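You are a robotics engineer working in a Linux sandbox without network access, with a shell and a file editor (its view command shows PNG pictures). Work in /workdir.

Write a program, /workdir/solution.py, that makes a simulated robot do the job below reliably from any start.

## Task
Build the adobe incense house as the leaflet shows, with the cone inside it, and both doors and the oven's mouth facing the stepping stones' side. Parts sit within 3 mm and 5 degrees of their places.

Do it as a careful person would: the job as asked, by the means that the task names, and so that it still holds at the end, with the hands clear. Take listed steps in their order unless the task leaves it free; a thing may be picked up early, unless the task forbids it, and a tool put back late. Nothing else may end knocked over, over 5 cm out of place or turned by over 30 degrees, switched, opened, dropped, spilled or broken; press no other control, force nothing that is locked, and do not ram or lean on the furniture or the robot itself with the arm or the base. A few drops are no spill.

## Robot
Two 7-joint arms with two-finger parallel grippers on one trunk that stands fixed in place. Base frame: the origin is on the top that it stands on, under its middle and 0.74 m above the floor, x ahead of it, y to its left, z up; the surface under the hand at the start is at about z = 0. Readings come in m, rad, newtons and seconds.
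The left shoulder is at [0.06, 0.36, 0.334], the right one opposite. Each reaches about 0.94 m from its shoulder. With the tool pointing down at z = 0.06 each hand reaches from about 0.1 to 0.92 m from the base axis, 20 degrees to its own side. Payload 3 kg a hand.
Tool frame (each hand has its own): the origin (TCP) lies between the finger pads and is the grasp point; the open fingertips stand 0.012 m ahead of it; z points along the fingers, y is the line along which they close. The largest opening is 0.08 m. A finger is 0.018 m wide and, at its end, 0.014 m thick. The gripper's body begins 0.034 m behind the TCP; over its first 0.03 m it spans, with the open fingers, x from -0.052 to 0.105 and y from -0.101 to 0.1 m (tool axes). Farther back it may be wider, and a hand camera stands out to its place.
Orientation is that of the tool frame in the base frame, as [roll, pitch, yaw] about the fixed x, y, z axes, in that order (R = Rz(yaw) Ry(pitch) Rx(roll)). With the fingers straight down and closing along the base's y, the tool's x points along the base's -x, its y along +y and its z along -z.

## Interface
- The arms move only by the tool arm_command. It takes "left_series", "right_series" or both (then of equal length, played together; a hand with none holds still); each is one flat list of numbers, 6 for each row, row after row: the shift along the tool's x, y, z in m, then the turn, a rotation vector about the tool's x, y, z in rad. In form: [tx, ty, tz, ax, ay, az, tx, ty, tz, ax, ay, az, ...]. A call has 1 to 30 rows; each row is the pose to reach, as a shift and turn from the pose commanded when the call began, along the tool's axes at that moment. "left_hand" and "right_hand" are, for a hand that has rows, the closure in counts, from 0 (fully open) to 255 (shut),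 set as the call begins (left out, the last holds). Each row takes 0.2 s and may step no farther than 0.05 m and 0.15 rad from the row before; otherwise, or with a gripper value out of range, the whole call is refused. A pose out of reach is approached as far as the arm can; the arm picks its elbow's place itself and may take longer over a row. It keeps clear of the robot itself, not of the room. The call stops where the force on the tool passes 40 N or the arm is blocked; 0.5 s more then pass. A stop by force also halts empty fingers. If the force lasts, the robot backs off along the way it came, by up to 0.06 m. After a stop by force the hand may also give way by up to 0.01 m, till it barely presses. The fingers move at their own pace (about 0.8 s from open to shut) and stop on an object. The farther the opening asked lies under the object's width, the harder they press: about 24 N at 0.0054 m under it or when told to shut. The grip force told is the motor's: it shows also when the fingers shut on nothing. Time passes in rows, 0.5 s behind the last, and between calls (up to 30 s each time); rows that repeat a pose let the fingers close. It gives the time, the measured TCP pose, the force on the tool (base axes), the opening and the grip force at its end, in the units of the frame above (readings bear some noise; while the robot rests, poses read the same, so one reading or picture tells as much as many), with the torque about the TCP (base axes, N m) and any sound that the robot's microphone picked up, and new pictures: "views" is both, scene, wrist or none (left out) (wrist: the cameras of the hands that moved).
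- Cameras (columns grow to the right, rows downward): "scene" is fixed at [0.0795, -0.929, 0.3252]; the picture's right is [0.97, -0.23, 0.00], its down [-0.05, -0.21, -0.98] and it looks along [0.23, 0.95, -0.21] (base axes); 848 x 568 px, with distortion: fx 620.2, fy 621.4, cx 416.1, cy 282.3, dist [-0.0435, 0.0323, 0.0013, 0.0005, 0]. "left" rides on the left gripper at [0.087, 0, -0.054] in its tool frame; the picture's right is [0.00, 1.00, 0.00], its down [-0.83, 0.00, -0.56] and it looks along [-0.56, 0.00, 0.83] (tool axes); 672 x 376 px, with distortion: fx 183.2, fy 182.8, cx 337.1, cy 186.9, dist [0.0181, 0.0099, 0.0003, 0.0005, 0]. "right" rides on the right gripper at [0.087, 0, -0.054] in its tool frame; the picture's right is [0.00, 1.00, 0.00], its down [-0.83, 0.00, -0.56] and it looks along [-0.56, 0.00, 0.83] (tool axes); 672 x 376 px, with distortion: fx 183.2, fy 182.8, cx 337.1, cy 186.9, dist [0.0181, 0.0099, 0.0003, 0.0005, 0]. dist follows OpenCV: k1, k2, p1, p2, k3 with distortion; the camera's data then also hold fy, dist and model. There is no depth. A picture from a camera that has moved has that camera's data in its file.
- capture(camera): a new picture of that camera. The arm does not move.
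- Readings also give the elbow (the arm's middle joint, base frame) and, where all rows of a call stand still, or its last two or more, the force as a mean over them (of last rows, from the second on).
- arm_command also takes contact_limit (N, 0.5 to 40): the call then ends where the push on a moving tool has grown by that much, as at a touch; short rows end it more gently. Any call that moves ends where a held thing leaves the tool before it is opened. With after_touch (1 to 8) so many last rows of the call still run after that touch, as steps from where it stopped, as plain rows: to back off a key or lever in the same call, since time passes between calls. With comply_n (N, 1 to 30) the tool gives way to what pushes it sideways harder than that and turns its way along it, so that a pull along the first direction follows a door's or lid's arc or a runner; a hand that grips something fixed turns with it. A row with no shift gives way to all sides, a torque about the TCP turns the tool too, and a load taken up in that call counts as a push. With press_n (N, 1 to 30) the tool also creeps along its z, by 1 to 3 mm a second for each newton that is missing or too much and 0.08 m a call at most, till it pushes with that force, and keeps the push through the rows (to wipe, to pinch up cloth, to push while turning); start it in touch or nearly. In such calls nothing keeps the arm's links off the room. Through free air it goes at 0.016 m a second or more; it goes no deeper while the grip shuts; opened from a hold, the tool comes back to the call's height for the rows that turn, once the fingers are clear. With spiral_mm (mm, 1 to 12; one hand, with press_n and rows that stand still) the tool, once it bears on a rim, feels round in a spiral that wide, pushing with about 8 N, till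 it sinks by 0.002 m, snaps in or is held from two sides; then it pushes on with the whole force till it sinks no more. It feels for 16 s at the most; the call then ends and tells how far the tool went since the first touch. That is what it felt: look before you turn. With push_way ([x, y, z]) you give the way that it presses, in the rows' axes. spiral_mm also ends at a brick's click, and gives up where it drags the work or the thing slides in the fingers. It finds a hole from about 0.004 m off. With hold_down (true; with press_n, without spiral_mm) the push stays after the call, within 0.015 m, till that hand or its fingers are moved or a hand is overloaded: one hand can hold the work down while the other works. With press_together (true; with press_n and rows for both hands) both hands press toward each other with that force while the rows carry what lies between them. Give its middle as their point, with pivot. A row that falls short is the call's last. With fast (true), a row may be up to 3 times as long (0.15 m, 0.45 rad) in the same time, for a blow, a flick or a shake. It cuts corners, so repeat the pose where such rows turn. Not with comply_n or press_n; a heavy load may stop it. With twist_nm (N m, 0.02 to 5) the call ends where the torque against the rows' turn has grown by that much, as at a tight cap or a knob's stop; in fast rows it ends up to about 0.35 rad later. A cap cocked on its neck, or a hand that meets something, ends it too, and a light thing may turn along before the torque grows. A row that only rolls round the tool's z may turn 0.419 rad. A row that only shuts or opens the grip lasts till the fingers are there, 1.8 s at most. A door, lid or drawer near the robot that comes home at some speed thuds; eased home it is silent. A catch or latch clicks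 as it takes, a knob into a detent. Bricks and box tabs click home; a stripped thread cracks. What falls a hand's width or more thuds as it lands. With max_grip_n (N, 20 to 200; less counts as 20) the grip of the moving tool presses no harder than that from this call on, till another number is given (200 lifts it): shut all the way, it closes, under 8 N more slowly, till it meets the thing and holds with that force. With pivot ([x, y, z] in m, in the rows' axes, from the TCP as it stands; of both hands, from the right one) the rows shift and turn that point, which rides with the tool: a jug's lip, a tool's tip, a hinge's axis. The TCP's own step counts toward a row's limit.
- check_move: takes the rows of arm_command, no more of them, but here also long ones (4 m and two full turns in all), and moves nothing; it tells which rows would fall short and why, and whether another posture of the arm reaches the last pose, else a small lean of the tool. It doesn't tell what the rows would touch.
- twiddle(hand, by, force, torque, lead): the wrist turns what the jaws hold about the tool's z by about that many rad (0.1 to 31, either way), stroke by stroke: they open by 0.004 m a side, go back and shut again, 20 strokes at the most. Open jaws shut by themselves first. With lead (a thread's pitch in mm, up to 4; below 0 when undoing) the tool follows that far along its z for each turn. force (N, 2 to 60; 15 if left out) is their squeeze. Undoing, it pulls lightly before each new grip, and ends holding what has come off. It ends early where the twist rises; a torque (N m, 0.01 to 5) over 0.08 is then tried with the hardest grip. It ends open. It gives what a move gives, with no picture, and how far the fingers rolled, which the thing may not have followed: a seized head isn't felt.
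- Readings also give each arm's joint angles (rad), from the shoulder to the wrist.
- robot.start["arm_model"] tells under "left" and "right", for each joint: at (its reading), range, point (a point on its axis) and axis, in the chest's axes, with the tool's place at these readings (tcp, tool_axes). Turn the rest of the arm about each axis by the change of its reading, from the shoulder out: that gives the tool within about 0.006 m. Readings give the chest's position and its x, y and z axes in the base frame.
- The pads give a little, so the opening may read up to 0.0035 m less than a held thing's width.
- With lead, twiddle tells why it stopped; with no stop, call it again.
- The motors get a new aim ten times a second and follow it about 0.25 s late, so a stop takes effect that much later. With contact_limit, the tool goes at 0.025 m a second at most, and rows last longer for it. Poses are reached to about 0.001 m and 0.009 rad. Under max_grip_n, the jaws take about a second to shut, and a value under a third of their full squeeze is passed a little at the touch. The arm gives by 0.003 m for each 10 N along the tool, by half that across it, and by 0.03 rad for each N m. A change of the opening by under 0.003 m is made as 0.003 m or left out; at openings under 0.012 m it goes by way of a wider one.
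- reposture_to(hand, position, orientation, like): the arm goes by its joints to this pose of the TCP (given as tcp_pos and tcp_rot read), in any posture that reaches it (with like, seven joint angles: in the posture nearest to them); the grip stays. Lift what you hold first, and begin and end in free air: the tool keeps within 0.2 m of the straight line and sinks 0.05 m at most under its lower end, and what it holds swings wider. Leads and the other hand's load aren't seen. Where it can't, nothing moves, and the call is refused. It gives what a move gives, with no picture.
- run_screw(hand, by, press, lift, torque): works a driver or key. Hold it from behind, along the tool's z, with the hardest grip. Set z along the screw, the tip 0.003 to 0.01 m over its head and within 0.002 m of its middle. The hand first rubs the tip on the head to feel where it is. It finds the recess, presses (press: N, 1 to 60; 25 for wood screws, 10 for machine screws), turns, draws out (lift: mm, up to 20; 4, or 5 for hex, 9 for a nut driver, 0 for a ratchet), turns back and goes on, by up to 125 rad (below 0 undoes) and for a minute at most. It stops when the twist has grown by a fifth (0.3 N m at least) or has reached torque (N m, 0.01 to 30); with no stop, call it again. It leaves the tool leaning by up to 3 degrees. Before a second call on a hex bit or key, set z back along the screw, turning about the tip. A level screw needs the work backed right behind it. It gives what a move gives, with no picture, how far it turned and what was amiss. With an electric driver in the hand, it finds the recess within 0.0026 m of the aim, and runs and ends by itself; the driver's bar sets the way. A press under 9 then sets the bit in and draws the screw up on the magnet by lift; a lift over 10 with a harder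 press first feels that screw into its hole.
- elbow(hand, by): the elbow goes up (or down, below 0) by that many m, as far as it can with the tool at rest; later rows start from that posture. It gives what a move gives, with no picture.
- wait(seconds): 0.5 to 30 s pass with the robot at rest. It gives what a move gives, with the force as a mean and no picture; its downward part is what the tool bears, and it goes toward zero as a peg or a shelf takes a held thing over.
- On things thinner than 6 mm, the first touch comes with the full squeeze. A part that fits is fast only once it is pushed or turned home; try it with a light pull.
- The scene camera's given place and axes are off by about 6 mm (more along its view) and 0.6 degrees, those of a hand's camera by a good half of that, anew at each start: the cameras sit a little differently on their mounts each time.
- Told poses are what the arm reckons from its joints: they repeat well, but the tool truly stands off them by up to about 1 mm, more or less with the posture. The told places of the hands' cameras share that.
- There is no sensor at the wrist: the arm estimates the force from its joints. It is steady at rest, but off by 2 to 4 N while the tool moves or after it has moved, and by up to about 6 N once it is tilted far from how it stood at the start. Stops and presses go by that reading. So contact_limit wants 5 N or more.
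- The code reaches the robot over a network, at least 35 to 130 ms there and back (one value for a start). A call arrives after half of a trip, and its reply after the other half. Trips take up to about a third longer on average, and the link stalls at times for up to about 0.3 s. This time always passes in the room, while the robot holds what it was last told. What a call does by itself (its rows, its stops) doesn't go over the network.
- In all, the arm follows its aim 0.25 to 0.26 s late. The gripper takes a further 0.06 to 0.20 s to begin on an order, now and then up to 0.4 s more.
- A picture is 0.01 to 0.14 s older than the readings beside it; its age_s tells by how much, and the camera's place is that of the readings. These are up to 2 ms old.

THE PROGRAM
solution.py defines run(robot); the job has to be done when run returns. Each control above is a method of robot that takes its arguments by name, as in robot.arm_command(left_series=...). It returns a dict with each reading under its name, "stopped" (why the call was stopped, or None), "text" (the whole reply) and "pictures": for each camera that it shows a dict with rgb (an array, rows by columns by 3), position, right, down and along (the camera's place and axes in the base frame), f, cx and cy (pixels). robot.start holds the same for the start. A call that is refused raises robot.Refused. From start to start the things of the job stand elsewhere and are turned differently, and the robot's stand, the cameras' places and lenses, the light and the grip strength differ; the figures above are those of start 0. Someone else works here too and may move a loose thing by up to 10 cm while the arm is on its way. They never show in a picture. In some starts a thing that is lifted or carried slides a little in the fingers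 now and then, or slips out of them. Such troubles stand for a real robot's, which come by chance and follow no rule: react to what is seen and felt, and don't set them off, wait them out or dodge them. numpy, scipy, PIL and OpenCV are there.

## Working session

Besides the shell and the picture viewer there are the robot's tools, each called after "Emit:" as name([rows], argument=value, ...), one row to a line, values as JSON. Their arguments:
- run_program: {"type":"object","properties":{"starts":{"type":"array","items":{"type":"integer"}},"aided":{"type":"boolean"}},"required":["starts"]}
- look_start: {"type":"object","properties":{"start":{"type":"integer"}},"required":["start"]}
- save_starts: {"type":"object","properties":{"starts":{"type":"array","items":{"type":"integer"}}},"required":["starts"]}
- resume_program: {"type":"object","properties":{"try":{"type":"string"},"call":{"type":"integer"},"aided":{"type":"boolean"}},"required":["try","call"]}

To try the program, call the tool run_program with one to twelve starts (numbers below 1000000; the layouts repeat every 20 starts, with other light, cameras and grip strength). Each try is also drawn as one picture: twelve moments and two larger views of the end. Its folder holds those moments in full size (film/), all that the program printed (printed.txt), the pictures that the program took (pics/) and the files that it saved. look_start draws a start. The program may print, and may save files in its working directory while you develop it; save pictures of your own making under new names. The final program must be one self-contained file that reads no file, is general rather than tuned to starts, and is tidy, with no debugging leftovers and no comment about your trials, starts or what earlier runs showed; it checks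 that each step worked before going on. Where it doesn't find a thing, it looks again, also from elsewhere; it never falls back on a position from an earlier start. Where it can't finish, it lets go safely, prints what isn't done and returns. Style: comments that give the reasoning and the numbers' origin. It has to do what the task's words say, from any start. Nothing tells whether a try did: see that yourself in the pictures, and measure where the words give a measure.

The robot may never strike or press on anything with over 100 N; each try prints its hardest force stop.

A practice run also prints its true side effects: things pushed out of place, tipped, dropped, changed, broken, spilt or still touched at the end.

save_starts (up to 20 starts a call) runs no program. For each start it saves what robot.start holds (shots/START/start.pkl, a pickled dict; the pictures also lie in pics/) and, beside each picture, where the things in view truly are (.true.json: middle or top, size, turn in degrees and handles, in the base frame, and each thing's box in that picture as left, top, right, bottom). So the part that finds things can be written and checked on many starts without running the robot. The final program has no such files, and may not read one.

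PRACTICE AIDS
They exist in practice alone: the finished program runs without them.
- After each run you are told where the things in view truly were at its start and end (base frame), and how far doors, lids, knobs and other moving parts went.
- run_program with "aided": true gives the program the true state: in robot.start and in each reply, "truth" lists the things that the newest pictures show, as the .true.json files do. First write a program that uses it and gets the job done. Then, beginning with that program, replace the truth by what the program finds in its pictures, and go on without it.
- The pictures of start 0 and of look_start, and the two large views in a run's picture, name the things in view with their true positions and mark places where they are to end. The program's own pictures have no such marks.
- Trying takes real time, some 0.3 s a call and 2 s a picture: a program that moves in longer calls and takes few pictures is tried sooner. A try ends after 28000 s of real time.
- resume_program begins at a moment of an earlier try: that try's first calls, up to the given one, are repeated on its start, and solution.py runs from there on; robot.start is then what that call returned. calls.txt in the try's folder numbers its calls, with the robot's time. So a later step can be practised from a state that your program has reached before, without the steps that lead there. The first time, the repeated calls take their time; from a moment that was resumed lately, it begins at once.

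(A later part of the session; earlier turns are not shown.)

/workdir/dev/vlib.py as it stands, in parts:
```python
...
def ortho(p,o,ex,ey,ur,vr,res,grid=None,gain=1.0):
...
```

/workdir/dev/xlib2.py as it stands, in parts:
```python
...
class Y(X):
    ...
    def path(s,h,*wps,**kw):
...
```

```bash
cd /workdir; grep -E "^STOP|fall short" runs/006_start1/printed.txt | cut -c1-190 | head -24; python3 -c "
import sys; sys.path.insert(0,'dev')
from vlib import *
L=pickle.load(open('runs/006_start1/log.pkl','rb'))
for i,(t,h,r) in enumerate(L): print(i,t,h[0],end='; ')
im=[L[i][2]['pictures'][L[i][1]]['rgb'][...,::-1] for i in (0,1,2,3)]
cv2.imwrite('pics/a.png',np.vstack([np.hstack(im[:2]),np.hstack(im[2:])]))
"
```

```text
{'stopped': None, 'text': 'left hand would fall short: row 5, 6, 7 (row 5: joint 7 at its end (1 is at the shoulder); short by 0.002 m and 1.047 rad; another posture of the arm reaches the l
{'stopped': None, 'text': 'left hand would fall short: row 3, 4 (row 3: joint 5, 6 at its end (1 is at the shoulder); short by 0.006 m and 0.524 rad; another posture of the arm reaches the l
STOP left [0.449 0.283 0.111 1.571 0.611] [0.4536 0.2803 0.149 ] None [-1.758, -0.606, 2.238, 2.21, 2.873, -0.571, -1.299] 81]
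{'stopped': None, 'text': 'left hand would fall short: row 5, 6, 7 (row 5: joint 5, 6 at its end (1 is at the shoulder); short by 0.004 m and 2.915 rad; another posture of the arm reaches th
{'stopped': None, 'text': 'left hand would fall short: row 5, 6 (row 5: joint 5, 6 at its end (1 is at the shoulder); short by 0.007 m and 2.391 rad; another posture of the arm reaches the l
{'stopped': None, 'text': "left hand would fall short: row 5 (row 5: the arm would meet the robot's body; short by 0.059 m and 4.643 rad; another posture of the arm reaches the last pose)", 
{'stopped': None, 'text': "left hand would fall short: row 3, 4, 5, 6 (row 3: the arm would meet the robot's body; short by 0.008 m and 0.436 rad; another posture of the arm reaches the last
STOP left [0.331 0.266 0.052 0.087 0.   ] [0.2897 0.2622 0.1497] None [-0.799, -1.117, 1.23, 3.032, 1.368, 1.506, -2.691] 79]
{'stopped': None, 'text': "left hand would fall short: row 2, 3, 4, 5 (row 2: the arm would meet the robot's body; short by 0.009 m and 0.785 rad; another posture of the arm reaches the last
STOP left [0.271 0.23  0.062 1.239 0.611] [0.2897 0.2622 0.1496] None [-0.798, -1.119, 1.23, 3.033, 1.372, 1.506, -2.686] 79]
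{'stopped': None, 'text': 'left hand would fall short: row 5, 6, 7, 8 (row 5: joint 4 at its end (1 is at the shoulder); short by 0.006 m and 2.688 rad; another posture of the arm reaches th
STOP left [0.25  0.231 0.15  0.288 0.506] [0.2592 0.2375 0.1506] None [1.614, -0.749, -0.967, 3.032, -1.087, 1.258, -3.485]  joints allow a turn about the tool's z of: [0.0, -5.585]
{'stopped': None, 'text': "left hand would fall short: row 2, 3, 4, 5, 6 (row 2: the arm would meet the robot's body; short by 0.024 m and 0.768 rad; another posture of the arm reaches the l
STOP left [ 0.241  0.144  0.062 -1.902  0.611] [0.2589 0.2376 0.151 ] None [1.621, -0.754, -0.972, 3.03, -1.089, 1.267, -3.482] 6079]
{'stopped': None, 'text': "left hand would fall short: row 2, 3, 4 (row 2: the arm would meet the robot's body; short by 0.056 m and 0.803 rad; another posture of the arm reaches the last po
STOP left [ 0.338  0.159  0.096 -0.332  0.   ] [0.2589 0.2376 0.151 ] None [1.621, -0.754, -0.972, 3.03, -1.089, 1.265, -3.482] 6079]
STOP left [0.36 0.5  0.33 0.   0.  ] [0.2625 0.249  0.2527] None [1.686, -1.257, -0.813, 2.955, -0.977, 1.796, -3.588] nts allow a turn about the tool's z of: [0.0, -6.109]
{'stopped': None, 'text': 'right hand would fall short: row 2, 3 (row 2: the arm would meet the other arm; short by 0.011 m and 0.0 rad; no clear posture reaches the last pose from here; it 
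STOP right [0.238 0.093 0.036 2.112 0.   ] [0.2298 0.0864 0.1497] None [0.775, 0.117, 0.422, 2.485, -0.089, 0.538, -0.845] d)
{'stopped': None, 'text': 'right hand would fall short: row 2, 3 (row 2: the arm would meet the other arm; short by 0.071 m and 0.017 rad; another posture of the arm reaches the last pose)',
STOP right [0.291 0.122 0.052 2.112 0.   ] [0.2298 0.0865 0.1496] None [0.775, 0.117, 0.422, 2.485, -0.091, 0.536, -0.843] d)
{'stopped': None, 'text': "right hand would fall short: row 2, 3 (row 2: the arm would meet the robot's body; short by 0.072 m and 0.209 rad; another posture of the arm reaches the last pose
STOP right [ 0.151 -0.111  0.065  2.094  0.611] [ 0.1769 -0.0433  0.1525] None [-1.049, 0.578, 1.799, 3.004, -0.738, 0.26, -0.618] 
{'stopped': None, 'text': "right hand would fall short: row 4 (row 4: the arm would meet the robot's body; short by 0.042 m and 0.0 rad; another posture of the arm reaches the last pose)", '
0 clay yard plinth l; 1 clay yard plinth l; 2 clay yard plinth l; 3 clay yard plinth l; 4 door wall l; 5 door wall l; 6 door wall l; 7 door wall top l; 8 plain wall l; 9 plain wall l; 10 plain wall l; 11 plain wall top l; 12 short wall l; 13 short wall l; 14 short wall l; 15 short wall l; 16 short wall top l; 17 short wall l; 18 short wall l; 19 short wall l; 20 short wall top l; 21 upper room l; 22 upper room l; 23 upper room l; 24 upper room top l; 25 incense holder l; 26 incense holder top l; 27 incense cone l; 28 incense cone l; 29 incense cone l; 30 incense cone top l; 31 clay yard plinth r; 32 clay yard plinth r; 33 clay yard plinth r; 34 clay yard plinth near r; 35 clay yard plinth near r; 36 clay yard plinth near r; 37 roof beam r; 38 roof beam r; 39 roof beam top r; 40 flat roof r; 41 flat roof r; 42 flat roof r; 43 flat roof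 r; 44 flat roof top r; 45 chimney pot r; 46 chimney pot r; 47 chimney pot r; 48 chimney pot top r; 49 dome oven r; 50 dome oven r; 51 dome oven r; 52 dome oven r; 53 dome oven top r; 54 clay cactus r; 55 clay cactus r; 56 clay cactus r; 57 clay cactus r; 58 clay cactus top r; 
```

View /workdir/pics/a.png

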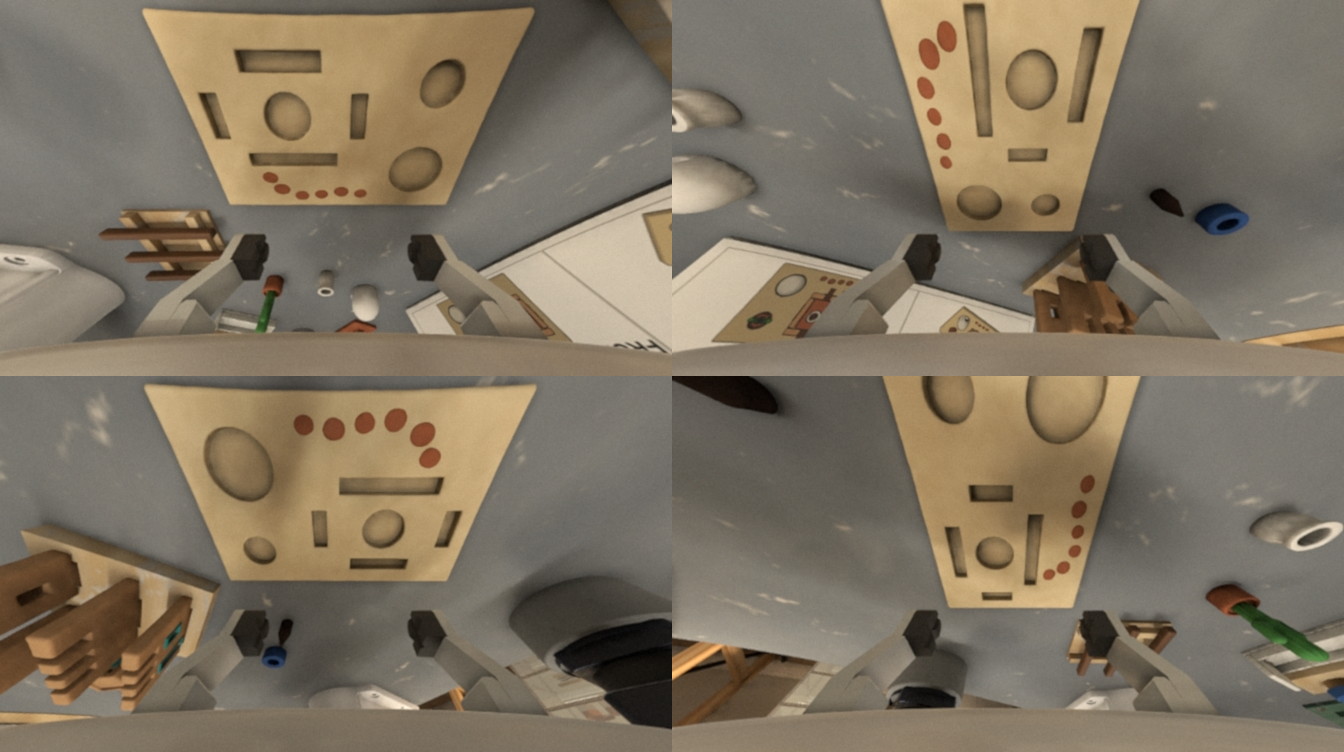

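```bash
cd /workdir; python3 -c "
import sys; sys.path.insert(0,'dev')
from vlib import *
L=pickle.load(open('runs/006_start1/log.pkl','rb'))
def crop(i):
    im=L[i][2]['pictures'][L[i][1]]['rgb'][0:290,170:505,::-1].copy(); im=cv2.resize(im,None,fx=1.4,fy=1.4,interpolation=cv2.INTER_CUBIC); im=np.clip(im*1.25,0,255).astype('uint8'); cv2.putText(im,str(i),(3,15),0,0.5,(0,255,255)); return im
def sheet(ids,n,name): cv2.imwrite(name,np.vstack([np.hstack([crop(i) for i in ids[k:k+n]]) for k in range(0,len(ids),n)]))
sheet([4,5,6,7,8,10,11,13,16,21,22,23],4,'pics/a.png')
sheet([24,25,37,39,40,41,44,45,48,49,50,54],4,'pics/b.png')
"
```

```text
Traceback (most recent call last):
  File "<string>", line 9, in <module>
    sheet([24,25,37,39,40,41,44,45,48,49,50,54],4,'pics/b.png')
    ~~~~~^^^^^^^^^^^^^^^^^^^^^^^^^^^^^^^^^^^^^^^^^^^^^^^^^^^^^^
  File "<string>", line 7, in sheet
    def sheet(ids,n,name): cv2.imwrite(name,np.vstack([np.hstack([crop(i) for i in ids[k:k+n]]) for k in range(0,len(ids),n)]))
                                                                  ~~~~^^^
  File "<string>", line 6, in crop
    im=L[i][2]['pictures'][L[i][1]]['rgb'][0:290,170:505,::-1].copy(); im=cv2.resize(im,None,fx=1.4,fy=1.4,interpolation=cv2.INTER_CUBIC); im=np.clip(im*1.25,0,255).astype('uint8'); cv2.putText(im,str(i),(3,15),0,0.5,(0,255,255)); return im
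       ~~~~~~~~~~~~~~~~~~~^^^^^^^^^
KeyError: 'right'
```

View /workdir/pics/a.png

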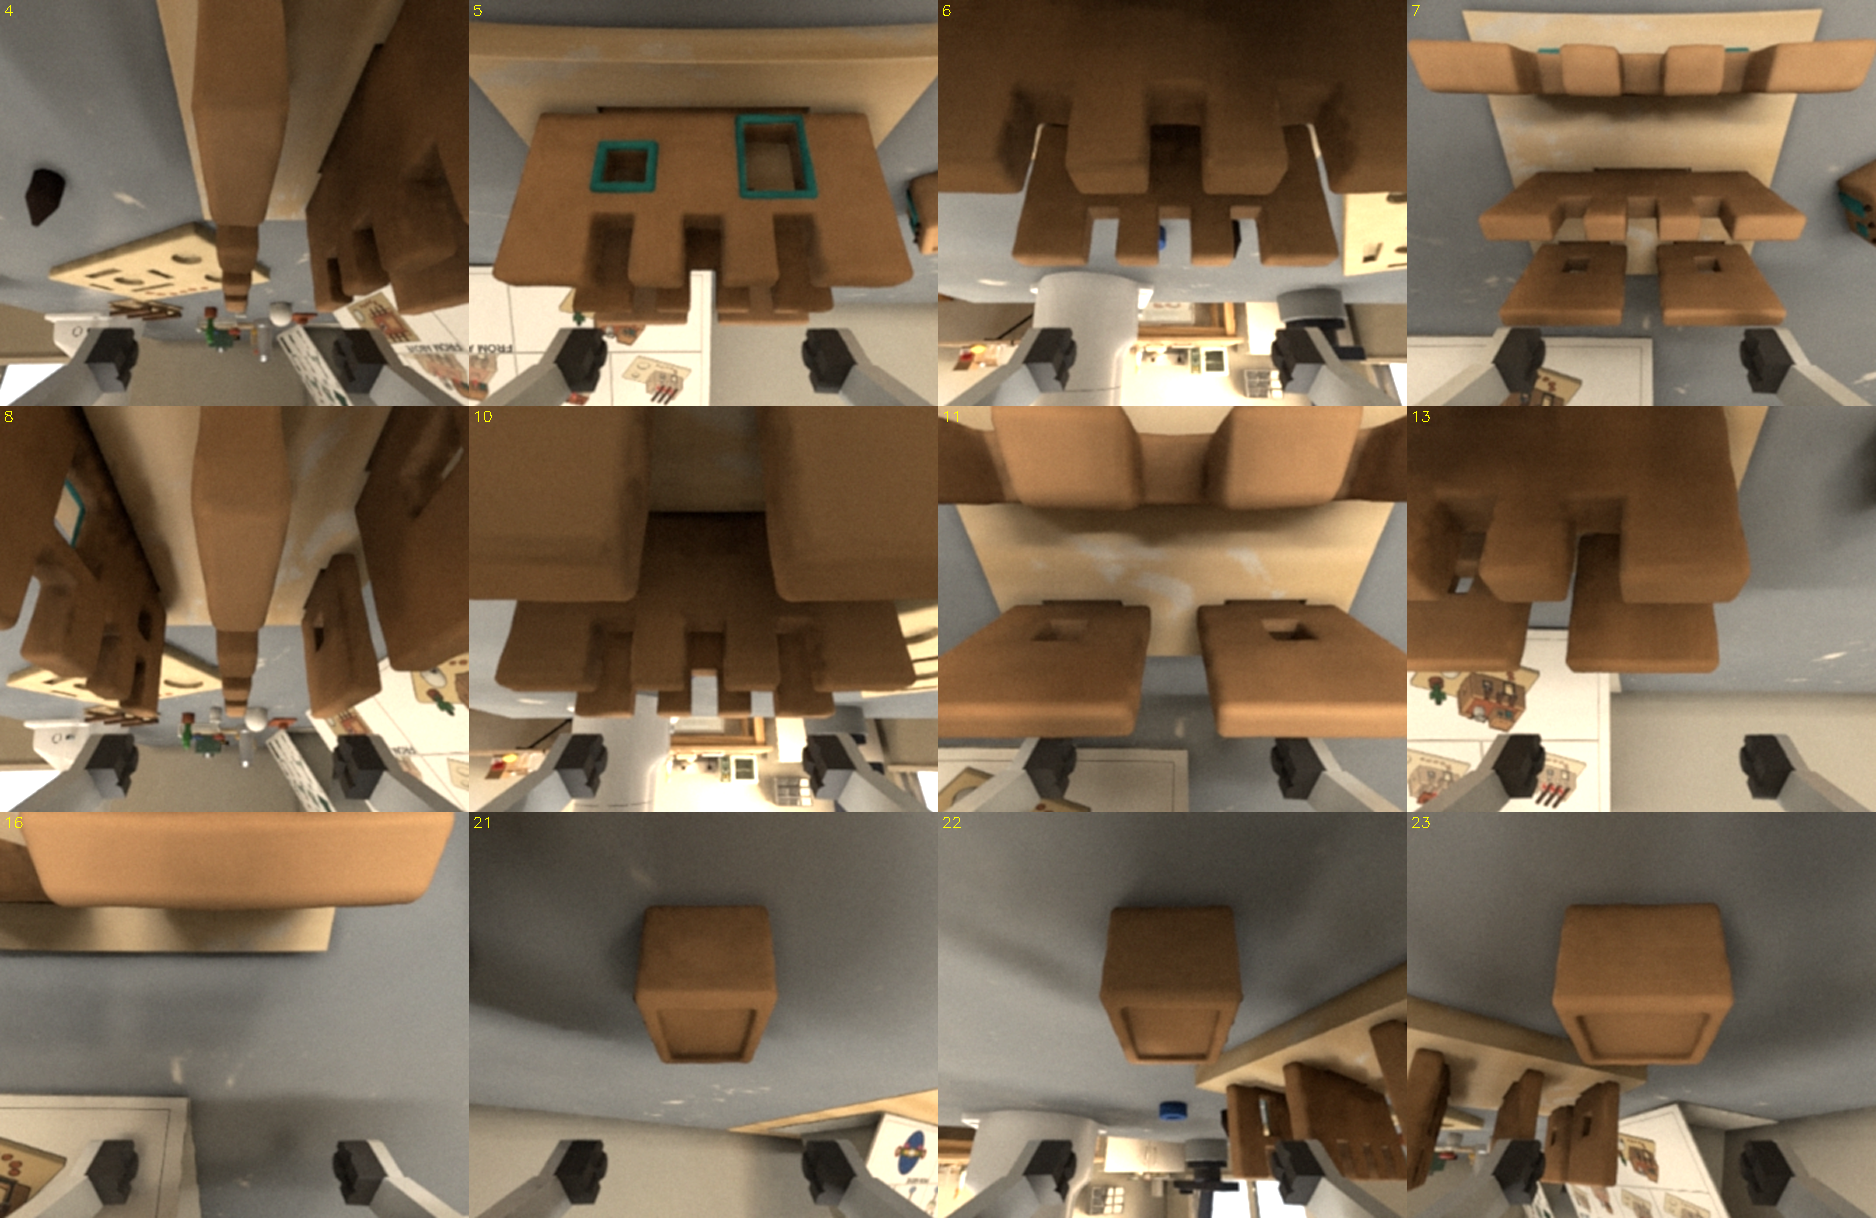

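View /workdir/pics/b.png

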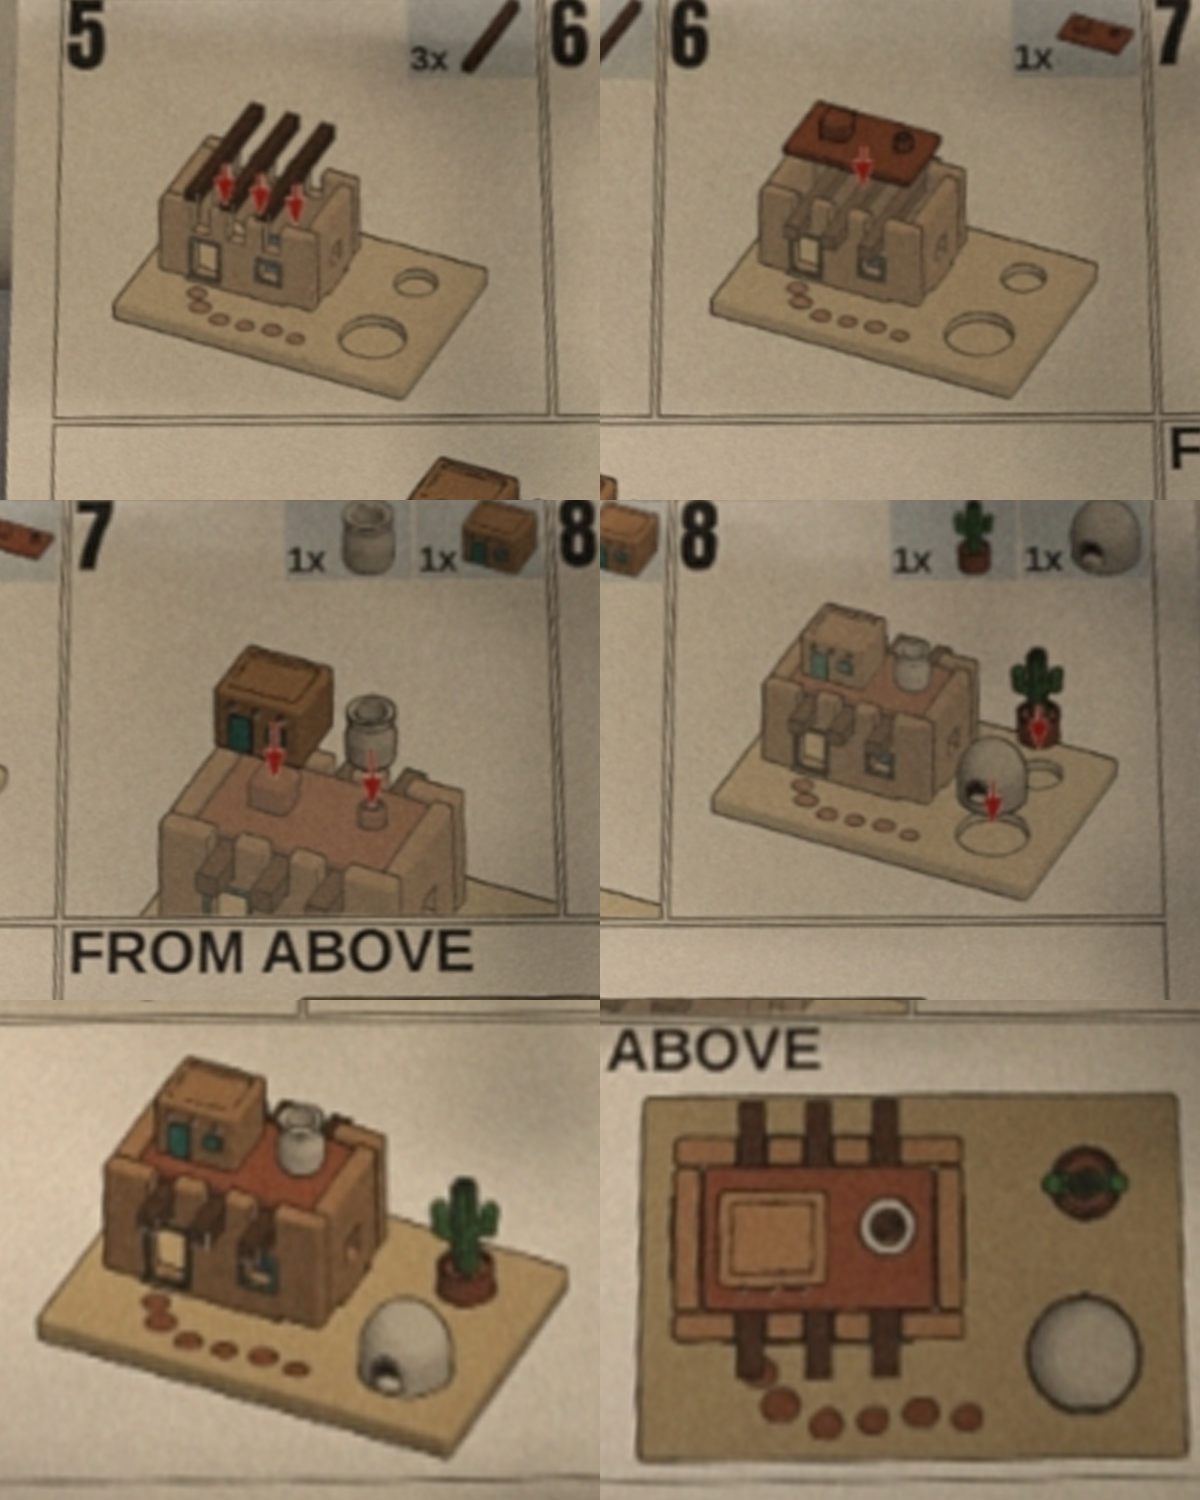

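```bash
cd /workdir; python3 -c "
import sys; sys.path.insert(0,'dev')
from vlib import *
L=pickle.load(open('runs/006_start1/log.pkl','rb'))
print([i for i,l in enumerate(L) if l[1] not in l[2]['pictures']])
def crop(i):
    im=L[i][2]['pictures'][L[i][1]]['rgb'][0:220,217:457,::-1].copy(); im=cv2.resize(im,None,fx=1.6,fy=1.6,interpolation=cv2.INTER_CUBIC); im=np.clip(im*1.25,0,255).astype('uint8'); cv2.putText(im,str(i),(3,15),0,0.5,(0,255,255)); return im
def sheet(ids,n,name): cv2.imwrite(name,np.vstack([np.hstack([crop(i) for i in ids[k:k+n]]) for k in range(0,len(ids),n)]))
ids=[i for i in [24,39,40,41,42,44,45,47,48,49,50,51,52,54,58,53,43,46] if L[i][1] in L[i][2]['pictures']][:15]
sheet(ids,5,'pics/b.png')
"
```

```text
[28, 40, 41, 43]
```

View /workdir/pics/b.png

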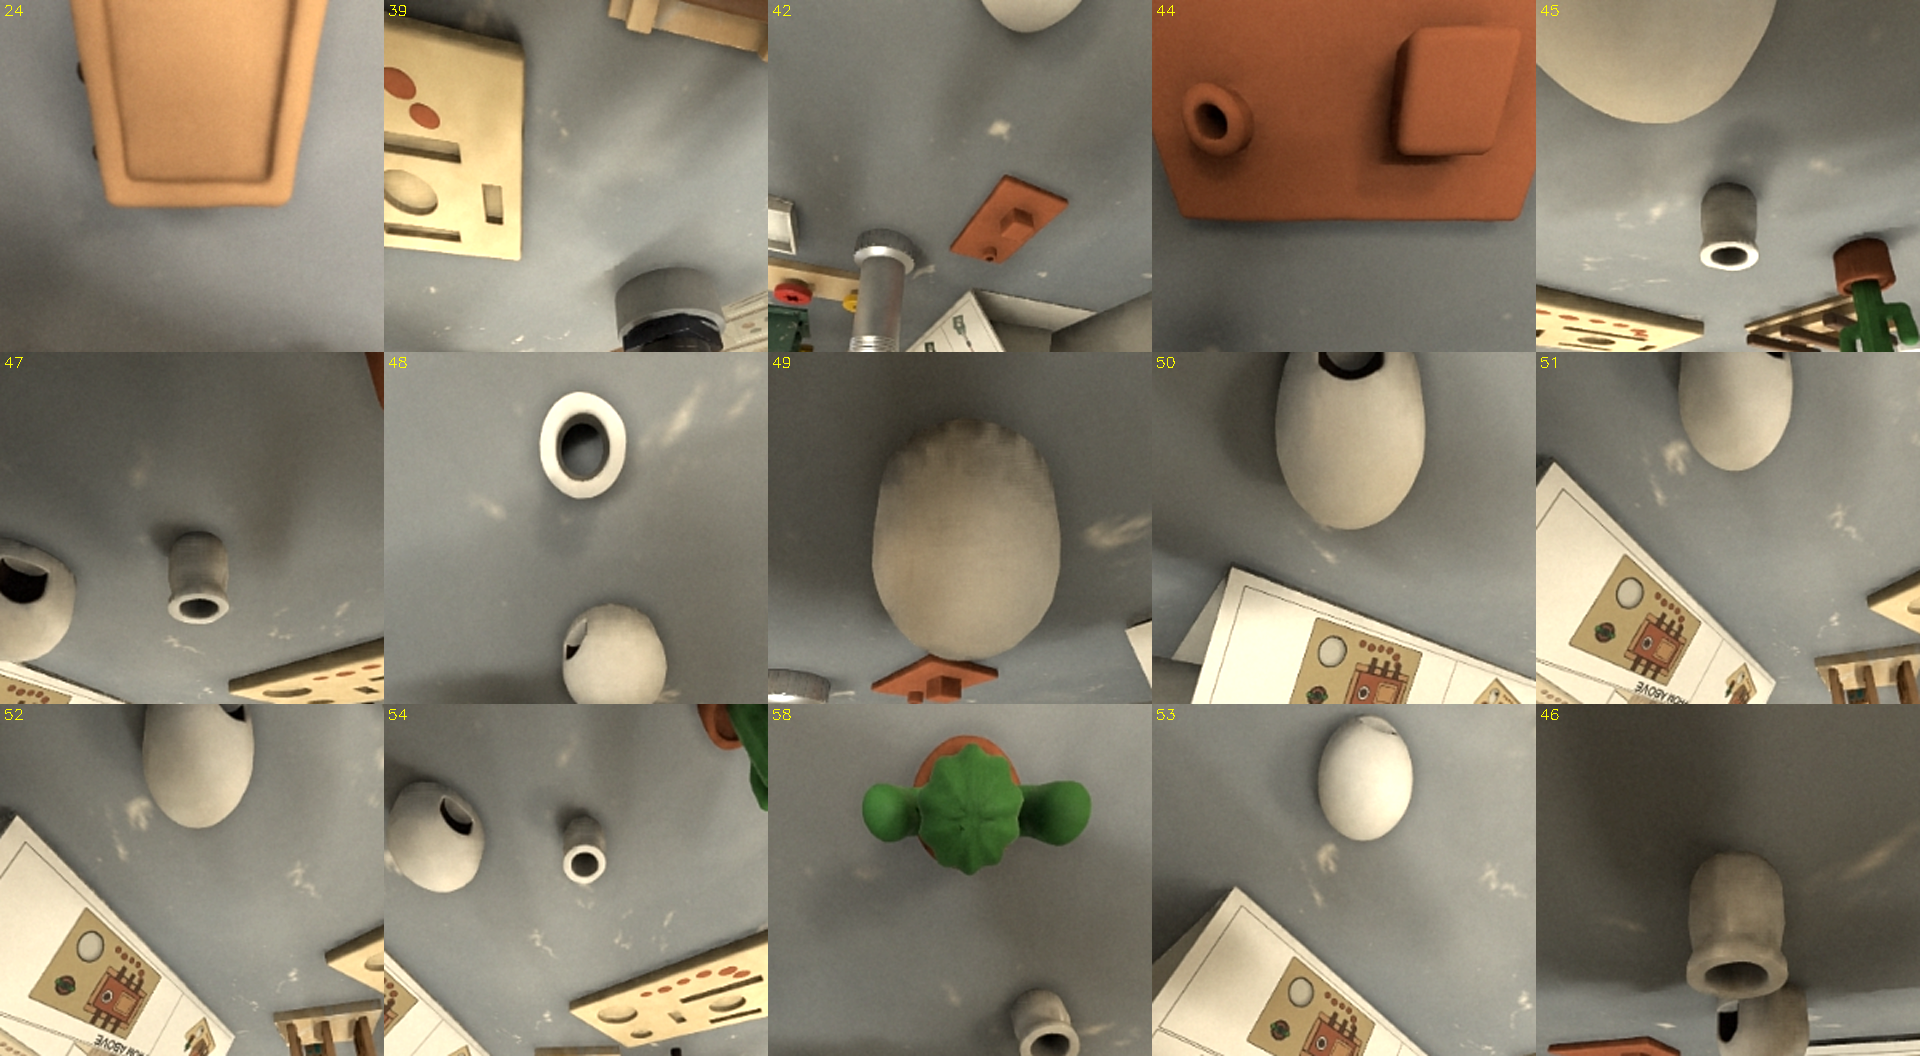

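```bash
cd /workdir; python3 -c "
import sys; sys.path.insert(0,'dev')
from vlib import *
L=pickle.load(open('runs/006_start1/log.pkl','rb'))
a=np.radians(31); ex=[np.cos(a),np.sin(a),0]; ey=[-np.sin(a),np.cos(a),0]
o=[ortho(L[i][2]['pictures'][L[i][1]],[0.277,0.029,0.014],ex,ey,(-0.115,0.115),(-0.078,0.078),0.00025,0.01) for i in (0,2)]
cv2.imwrite('pics/a.png',np.hstack(o))
"
```

```text
(no output)
```

View /workdir/pics/a.png

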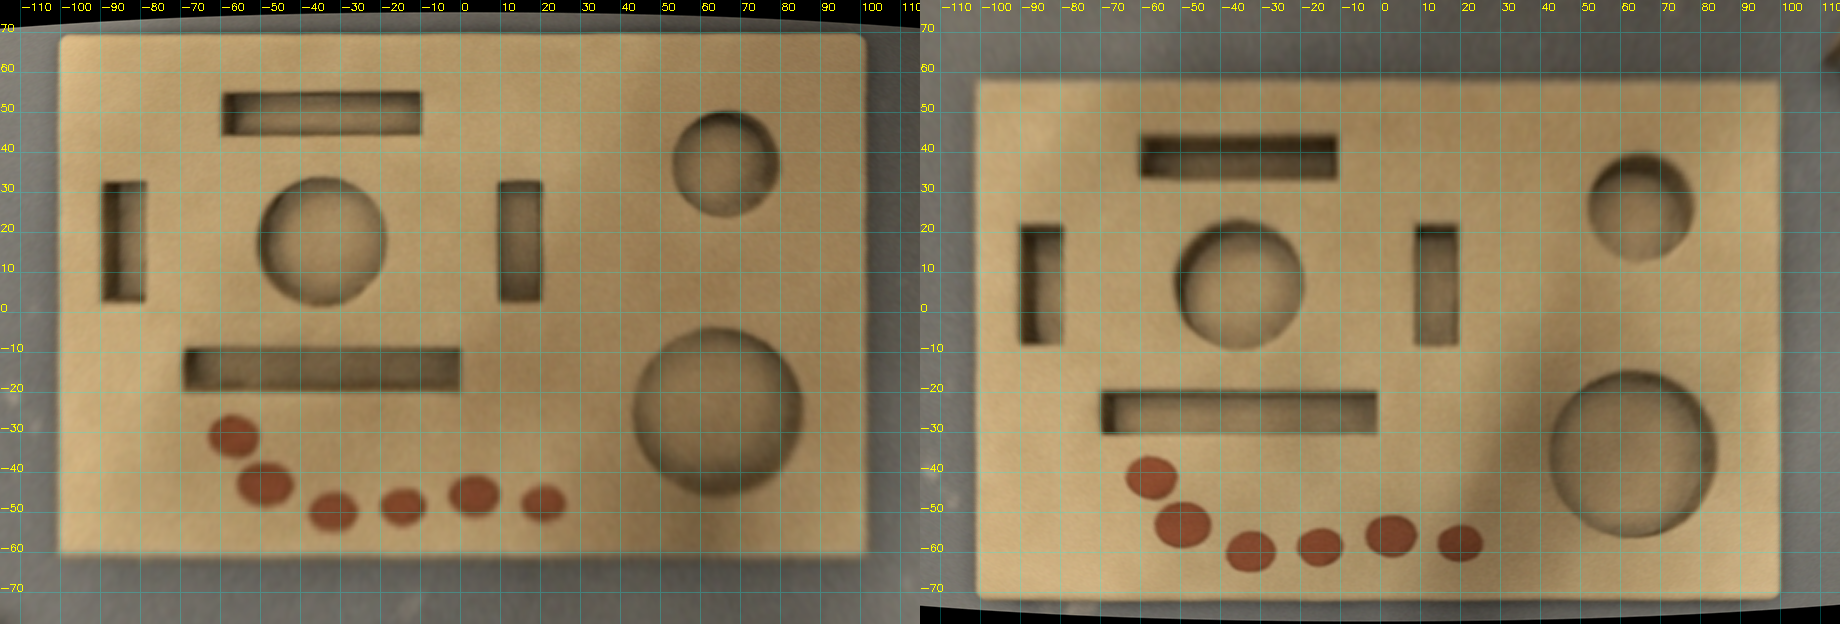

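```bash
cd /workdir; cat > dev/xarm.py <<'E'
import numpy as np, cv2, pickle, time
from scipy.spatial.transform import Rotation
SIDE={'left':1,'right':-1}
FLIP=np.diag([-1.,1,-1])
def tool_axes(s):
    return Rotation.from_euler('ZYX',[s[3],-s[4],s[5]]).as_matrix()@FLIP
class Arm:
    def __init__(s,robot,hand):
        s.robot,s.hand=robot,hand; s.reply=robot.start; s.aim=np.zeros(6); s.aim=s.where()
    def where(s):
        R=Rotation.from_euler('xyz',s.reply[s.hand+'_tcp_rot']).as_matrix()
        e=Rotation.from_matrix(R@FLIP).as_euler('ZYX')
        return np.r_[s.reply[s.hand+'_tcp_pos'],s.aim[3]+(e[0]-s.aim[3]+np.pi)%(2*np.pi)-np.pi,-e[1],e[2]]
    def go(s,*wps,step=0.045,**kw):
        seq=[];a=s.aim
        for b in wps:
            b=np.r_[b,np.zeros(6-len(b))]; n=max(1,int(np.ceil(max(np.linalg.norm(b[:3]-a[:3])/step,np.linalg.norm(b[3:]-a[3:])/0.13))))
            seq+=[a+(b-a)*i/n for i in range(1,n+1)]; a=b
        while seq:
            part,seq=seq[:30],seq[30:]; R0=tool_axes(s.aim); rows=[]
            for q in part: rows+=list(R0.T@(q[:3]-s.aim[:3]))+list(Rotation.from_matrix(R0.T@tool_axes(q)).as_rotvec())
            s.reply=s.robot.arm_command(**{s.hand+'_series':[float(v) for v in rows]},**(kw if not seq else {}))
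            s.aim=q; w=s.where()
            if s.reply['stopped'] or np.linalg.norm(w[:3]-q[:3])>0.004 or np.linalg.norm(w[3:]-q[3:])>0.03:
                print('STOP',s.hand,q.round(3),w.round(3),s.reply['stopped'],s.reply[s.hand+'_joint angles']); s.aim=w; break
        return s.reply
E
cat > dev/e4.py <<'E'
def run(robot):
    arms={h:Arm(robot,h) for h in SIDE}; log=[]; truth=robot.start['truth']
    PARK={h:[0.38,0.66*g,0.36,0.5*g] for h,g in SIDE.items()}
    for h,a in arms.items():
        a.go(np.r_[a.aim[:2],0.36],[0.45,a.aim[1],0.36],PARK[h]) if a.aim[1]*SIDE[h]>0.15 else None
    for h,a in arms.items():
        if abs(a.aim[1])<0.6: a.go(np.r_[a.aim[:2],0.36],[0.45,a.aim[1],0.36],PARK[h])
    pl=[t for t in truth if 'plinth' in t['name']]
    r=np.radians
    for h,a in arms.items():
        g=SIDE[h]; print(h,a.reply[h+'_joint angles'])
        for x,y,z,hd,t in [(0.42,0.47,0.27,0,-15),(0.45,0.28,0.27,0,-25),(0.45,0.09,0.27,0,-25),(0.27,0.06,0.2,0,-30),(0.29,0.2,0.2,-20,-30),(0.36,0.33,0.2,-80,-10)]:
            rep=a.go([x,y*g,z,r(hd)*g,r(t)],views='wrist'); log.append(('survey',h,rep))
            pl+=[t for t in rep['truth'] if 'plinth' in t['name']]
        c=pl[-1]['centre']
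        a.go([c[0],c[1],0.18,r(40)*g])
        for hd in (40,-50,-140):
            rep=a.go([c[0],c[1],0.10,r(hd)*g],views='wrist'); log.append(('calib',h,rep))
        a.go([c[0],c[1],0.2,r(-140)*g],[0.42,0.3*g,0.3,0],PARK[h]); print(h,a.reply[h+'_joint angles'])
    pickle.dump(log,open('log.pkl','wb'))
E
cat dev/xarm.py dev/e4.py > solution.py
```

```text
(no output)
```

Emit:
run_program(starts=[2,7,13,14], aided=true)

```text
start 2: the program ran to its end; ended at 70 s after 26 calls; force stops 0; side effects: none; picture: runs/007_start2/film.png
truly, at the start (base frame, m): clay yard plinth middle [0.21, -0.13, 0.007], turned -92.0 degrees; door wall middle [0.276, 0.073, 0.042], turned -91.0 degrees; plain wall middle [0.32, 0.073, 0.042], turned -91.0 degrees; short wall middle [0.365, 0.109, 0.042], turned -91.0 degrees; short wall middle [0.364, 0.037, 0.042], turned -91.0 degrees; roof beam middle [0.249, -0.302, 0.019], turned -32.0 degrees; roof beam middle [0.228, -0.334, 0.019], turned -32.0 degrees; roof beam middle [0.208, -0.366, 0.019], turned -32.0 degrees; flat roof middle [0.359, -0.305, 0.011], turned -98.0 degrees; upper room middle [0.377, -0.07, 0.016], turned -6.0 degrees; chimney pot middle [0.356, -0.396, 0.013], turned 63.0 degrees; incense holder middle [0.174, 0.099, 0.008], turned -76.0 degrees; adobe house leaflet middle [0.526, -0.23, 0.133], turned -87.0 degrees; slotted drying block middle [0.32, 0.073, 0.008], turned -91.0 degrees; extruder barrel middle [0.335, -0.52, 0.05], turned -90.0 degrees
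truly, at the end (base frame, m): clay yard plinth middle [0.21, -0.13, 0.007], turned -92.0 degrees; door wall middle [0.276, 0.073, 0.042], turned -91.0 degrees; plain wall middle [0.32, 0.073, 0.042], turned -91.0 degrees; short wall middle [0.365, 0.109, 0.042], turned -91.0 degrees; short wall middle [0.364, 0.037, 0.042], turned -91.0 degrees; roof beam middle [0.249, -0.302, 0.019], turned -32.0 degrees; roof beam middle [0.228, -0.334, 0.019], turned -32.0 degrees; roof beam middle [0.208, -0.366, 0.019], turned -32.0 degrees; flat roof middle [0.359, -0.305, 0.011], turned -98.0 degrees; upper room middle [0.377, -0.07, 0.016], turned -6.0 degrees; chimney pot middle [0.356, -0.396, 0.013], turned 63.0 degrees; incense holder middle [0.174, 0.099, 0.008], turned -76.0 degrees; incense cone middle [0.11, -0.113, 0.016], turned 104.0 degrees; dome oven middle [0.073, -0.242, 0.02], turned 69.0 degrees; clay cactus middle [0.057, -0.13, 0.034], turned 120.0 degrees; extruder leaflet middle [0.534, -0.775, 0.133], turned -90.0 degrees
left [0.066, -0.487, -0.733, 2.36, -0.346, 1.18, 0.028]
left [-0.908, -0.358, 0.14, 2.372, 0.058, 1.124, -0.3]
right [-0.328, -0.38, -0.387, 2.368, -0.157, 1.133, -0.127]
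right [-1.796, -0.602, 0.906, 2.344, 0.49, 1.239, -0.654]

start 7: the program ran to its end; ended at 71 s after 26 calls; force stops 0; side effects: none; picture: runs/007_start7/film.png
truly, at the start (base frame, m): clay yard plinth middle [0.207, -0.045, 0.007], turned -6.0 degrees; door wall middle [0.301, 0.184, 0.042], turned -68.0 degrees; plain wall middle [0.342, 0.2, 0.042], turned -68.0 degrees; short wall middle [0.369, 0.25, 0.042], turned -68.0 degrees; short wall middle [0.396, 0.184, 0.042], turned -68.0 degrees; roof beam middle [0.174, -0.17, 0.019], turned 0.0 degrees; roof beam middle [0.174, -0.208, 0.019], turned 0.0 degrees; roof beam middle [0.174, -0.246, 0.019], turned 0.0 degrees; flat roof middle [0.416, -0.327, 0.011], turned 75.0 degrees; upper room middle [0.422, -0.225, 0.016], turned -27.0 degrees; chimney pot middle [0.363, -0.063, 0.013], turned -46.0 degrees; incense holder middle [0.141, 0.079, 0.008], turned 27.0 degrees; dome oven middle [0.362, -0.146, 0.02], turned -168.0 degrees; clay cactus middle [0.392, 0.035, 0.034], turned -14.0 degrees; extruder barrel middle [0.435, -0.47, 0.05], turned -90.0 degrees; coil die middle [0.424, -0.56, 0.023], turned -90.0 degrees
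truly, at the end (base frame, m): clay yard plinth middle [0.207, -0.045, 0.007], turned -6.0 degrees; door wall middle [0.301, 0.184, 0.042], turned -68.0 degrees; plain wall middle [0.342, 0.2, 0.042], turned -68.0 degrees; short wall middle [0.369, 0.25, 0.042], turned -68.0 degrees; short wall middle [0.396, 0.184, 0.042], turned -68.0 degrees; roof beam middle [0.174, -0.17, 0.019], turned 0.0 degrees; roof beam middle [0.174, -0.208, 0.019], turned 0.0 degrees; roof beam middle [0.174, -0.246, 0.019], turned 0.0 degrees; flat roof middle [0.416, -0.327, 0.011], turned 75.0 degrees; upper room middle [0.422, -0.225, 0.016], turned -27.0 degrees; chimney pot middle [0.363, -0.063, 0.013], turned -46.0 degrees; incense holder middle [0.141, 0.079, 0.008], turned 27.0 degrees; dome oven middle [0.362, -0.146, 0.02], turned -168.0 degrees; clay cactus middle [0.392, 0.035, 0.034], turned -14.0 degrees; star die middle [0.36, -0.56, 0.023], turned -90.0 degrees; coil die middle [0.424, -0.56, 0.023], turned -90.0 degrees
left [-0.225, -0.4, -0.483, 2.367, -0.197, 1.138, -0.093]
left [-1.054, -0.365, 0.276, 2.367, 0.11, 1.133, -0.342]
right [-0.346, -0.379, -0.372, 2.368, -0.148, 1.134, -0.131]
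right [-0.866, -0.351, 0.105, 2.37, 0.04, 1.121, -0.286]

start 13: the program ran to its end; ended at 72 s after 26 calls; force stops 0; side effects: none; picture: runs/007_start13/film.png
truly, at the start (base frame, m): clay yard plinth middle [0.28, -0.084, 0.007], turned -91.0 degrees; door wall middle [0.39, 0.098, 0.042], turned -90.0 degrees; plain wall middle [0.434, 0.098, 0.042], turned -90.0 degrees; short wall middle [0.478, 0.134, 0.042], turned -90.0 degrees; short wall middle [0.478, 0.062, 0.042], turned -90.0 degrees; roof beam middle [0.278, -0.23, 0.019], turned 1.0 degrees; roof beam middle [0.279, -0.268, 0.019], turned 1.0 degrees; roof beam middle [0.279, -0.306, 0.019], turned 1.0 degrees; flat roof middle [0.445, -0.4, 0.011], turned -3.0 degrees; upper room middle [0.478, -0.038, 0.016], turned 74.0 degrees; chimney pot middle [0.116, 0.039, 0.013], turned 30.0 degrees; incense holder middle [0.371, 0.266, 0.008], turned 155.0 degrees; incense cone middle [0.315, 0.198, 0.016], turned 70.0 degrees; dome oven middle [0.432, -0.168, 0.02], turned 45.0 degrees; clay cactus middle [0.484, -0.311, 0.034], turned 73.0 degrees; adobe house leaflet middle [0.622, -0.075, 0.133], turned -90.0 degrees
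truly, at the end (base frame, m): clay yard plinth middle [0.28, -0.084, 0.007], turned -91.0 degrees; door wall middle [0.39, 0.098, 0.042], turned -90.0 degrees; plain wall middle [0.434, 0.098, 0.042], turned -90.0 degrees; short wall middle [0.478, 0.134, 0.042], turned -90.0 degrees; short wall middle [0.478, 0.062, 0.042], turned -90.0 degrees; roof beam middle [0.278, -0.23, 0.019], turned 1.0 degrees; roof beam middle [0.279, -0.268, 0.019], turned 1.0 degrees; roof beam middle [0.279, -0.306, 0.019], turned 1.0 degrees; flat roof middle [0.445, -0.4, 0.011], turned -3.0 degrees; upper room middle [0.478, -0.038, 0.016], turned 74.0 degrees; chimney pot middle [0.116, 0.039, 0.013], turned 30.0 degrees; incense holder middle [0.371, 0.266, 0.008], turned 155.0 degrees; incense cone middle [0.315, 0.198, 0.016], turned 70.0 degrees; dome oven middle [0.432, -0.168, 0.02], turned 45.0 degrees; clay cactus middle [0.484, -0.311, 0.034], turned 73.0 degrees; star die middle [0.36, -0.56, 0.023], turned -90.0 degrees
left [-0.171, -0.412, -0.525, 2.368, -0.225, 1.14, -0.063]
left [-2.557, 0.89, 2.075, 2.307, -0.757, 1.431, 0.37]
right [-0.316, -0.386, -0.401, 2.37, -0.161, 1.134, -0.12]
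right [-0.895, -0.351, 0.129, 2.367, 0.049, 1.129, -0.297]

start 14: the program ran to its end; ended at 70 s after 26 calls; force stops 0; side effects: none; picture: runs/007_start14/film.png
truly, at the start (base frame, m): clay yard plinth middle [0.258, 0.011, 0.007], turned -81.0 degrees; door wall middle [0.283, 0.304, 0.042], turned -94.0 degrees; plain wall middle [0.327, 0.301, 0.042], turned -94.0 degrees; short wall middle [0.374, 0.333, 0.042], turned -94.0 degrees; short wall middle [0.368, 0.261, 0.042], turned -94.0 degrees; roof beam middle [0.236, -0.187, 0.019], turned -11.0 degrees; roof beam middle [0.228, -0.224, 0.019], turned -11.0 degrees; roof beam middle [0.221, -0.262, 0.019], turned -11.0 degrees; flat roof middle [0.408, -0.014, 0.011], turned -90.0 degrees; upper room middle [0.428, -0.16, 0.016], turned 44.0 degrees; chimney pot middle [0.481, 0.07, 0.013], turned 34.0 degrees; incense holder middle [0.41, 0.133, 0.008], turned -166.0 degrees; incense cone middle [0.493, 0.159, 0.016], turned 128.0 degrees; dome oven middle [0.324, -0.286, 0.02], turned -30.0 degrees; clay cactus middle [0.522, -0.328, 0.034], turned 155.0 degrees; extruder barrel middle [0.435, -0.37, 0.05], turned -90.0 degrees
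truly, at the end (base frame, m): clay yard plinth middle [0.258, 0.011, 0.007], turned -81.0 degrees; door wall middle [0.283, 0.304, 0.042], turned -94.0 degrees; plain wall middle [0.327, 0.301, 0.042], turned -94.0 degrees; short wall middle [0.374, 0.333, 0.042], turned -94.0 degrees; short wall middle [0.368, 0.261, 0.042], turned -94.0 degrees; roof beam middle [0.236, -0.187, 0.019], turned -11.0 degrees; roof beam middle [0.228, -0.224, 0.019], turned -11.0 degrees; roof beam middle [0.221, -0.262, 0.019], turned -11.0 degrees; flat roof middle [0.408, -0.014, 0.011], turned -90.0 degrees; upper room middle [0.428, -0.16, 0.016], turned 44.0 degrees; chimney pot middle [0.481, 0.07, 0.013], turned 34.0 degrees; incense holder middle [0.41, 0.133, 0.008], turned -166.0 degrees; incense cone middle [0.493, 0.159, 0.016], turned 128.0 degrees; dome oven middle [0.324, -0.286, 0.02], turned -30.0 degrees; clay cactus middle [0.522, -0.328, 0.034], turned 155.0 degrees; extruder leaflet middle [0.634, -0.625, 0.133], turned -90.0 degrees
left [-0.286, -0.389, -0.426, 2.367, -0.171, 1.138, -0.108]
left [-2.553, 0.906, 2.073, 2.309, -0.766, 1.436, 0.375]
right [-0.305, -0.382, -0.412, 2.365, -0.159, 1.136, -0.122]
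right [-2.522, 0.937, 2.063, 2.3, -0.792, 1.461, 0.398]
```

```bash
cd /workdir
python3 -c "
import sys; sys.path.insert(0,'dev')
from vlib import *
L=pickle.load(open('runs/007_start2/log.pkl','rb'))
im=[L[i][2]['pictures'][L[i][1]]['rgb'][::-1,::-1,::-1] for i in (2,3,5,11,12,13,14,17,8)]
cv2.imwrite('pics/a.png',np.vstack([np.hstack(im[k:k+3]) for k in (0,3,6)]))
"
```

```text
(no output)
```

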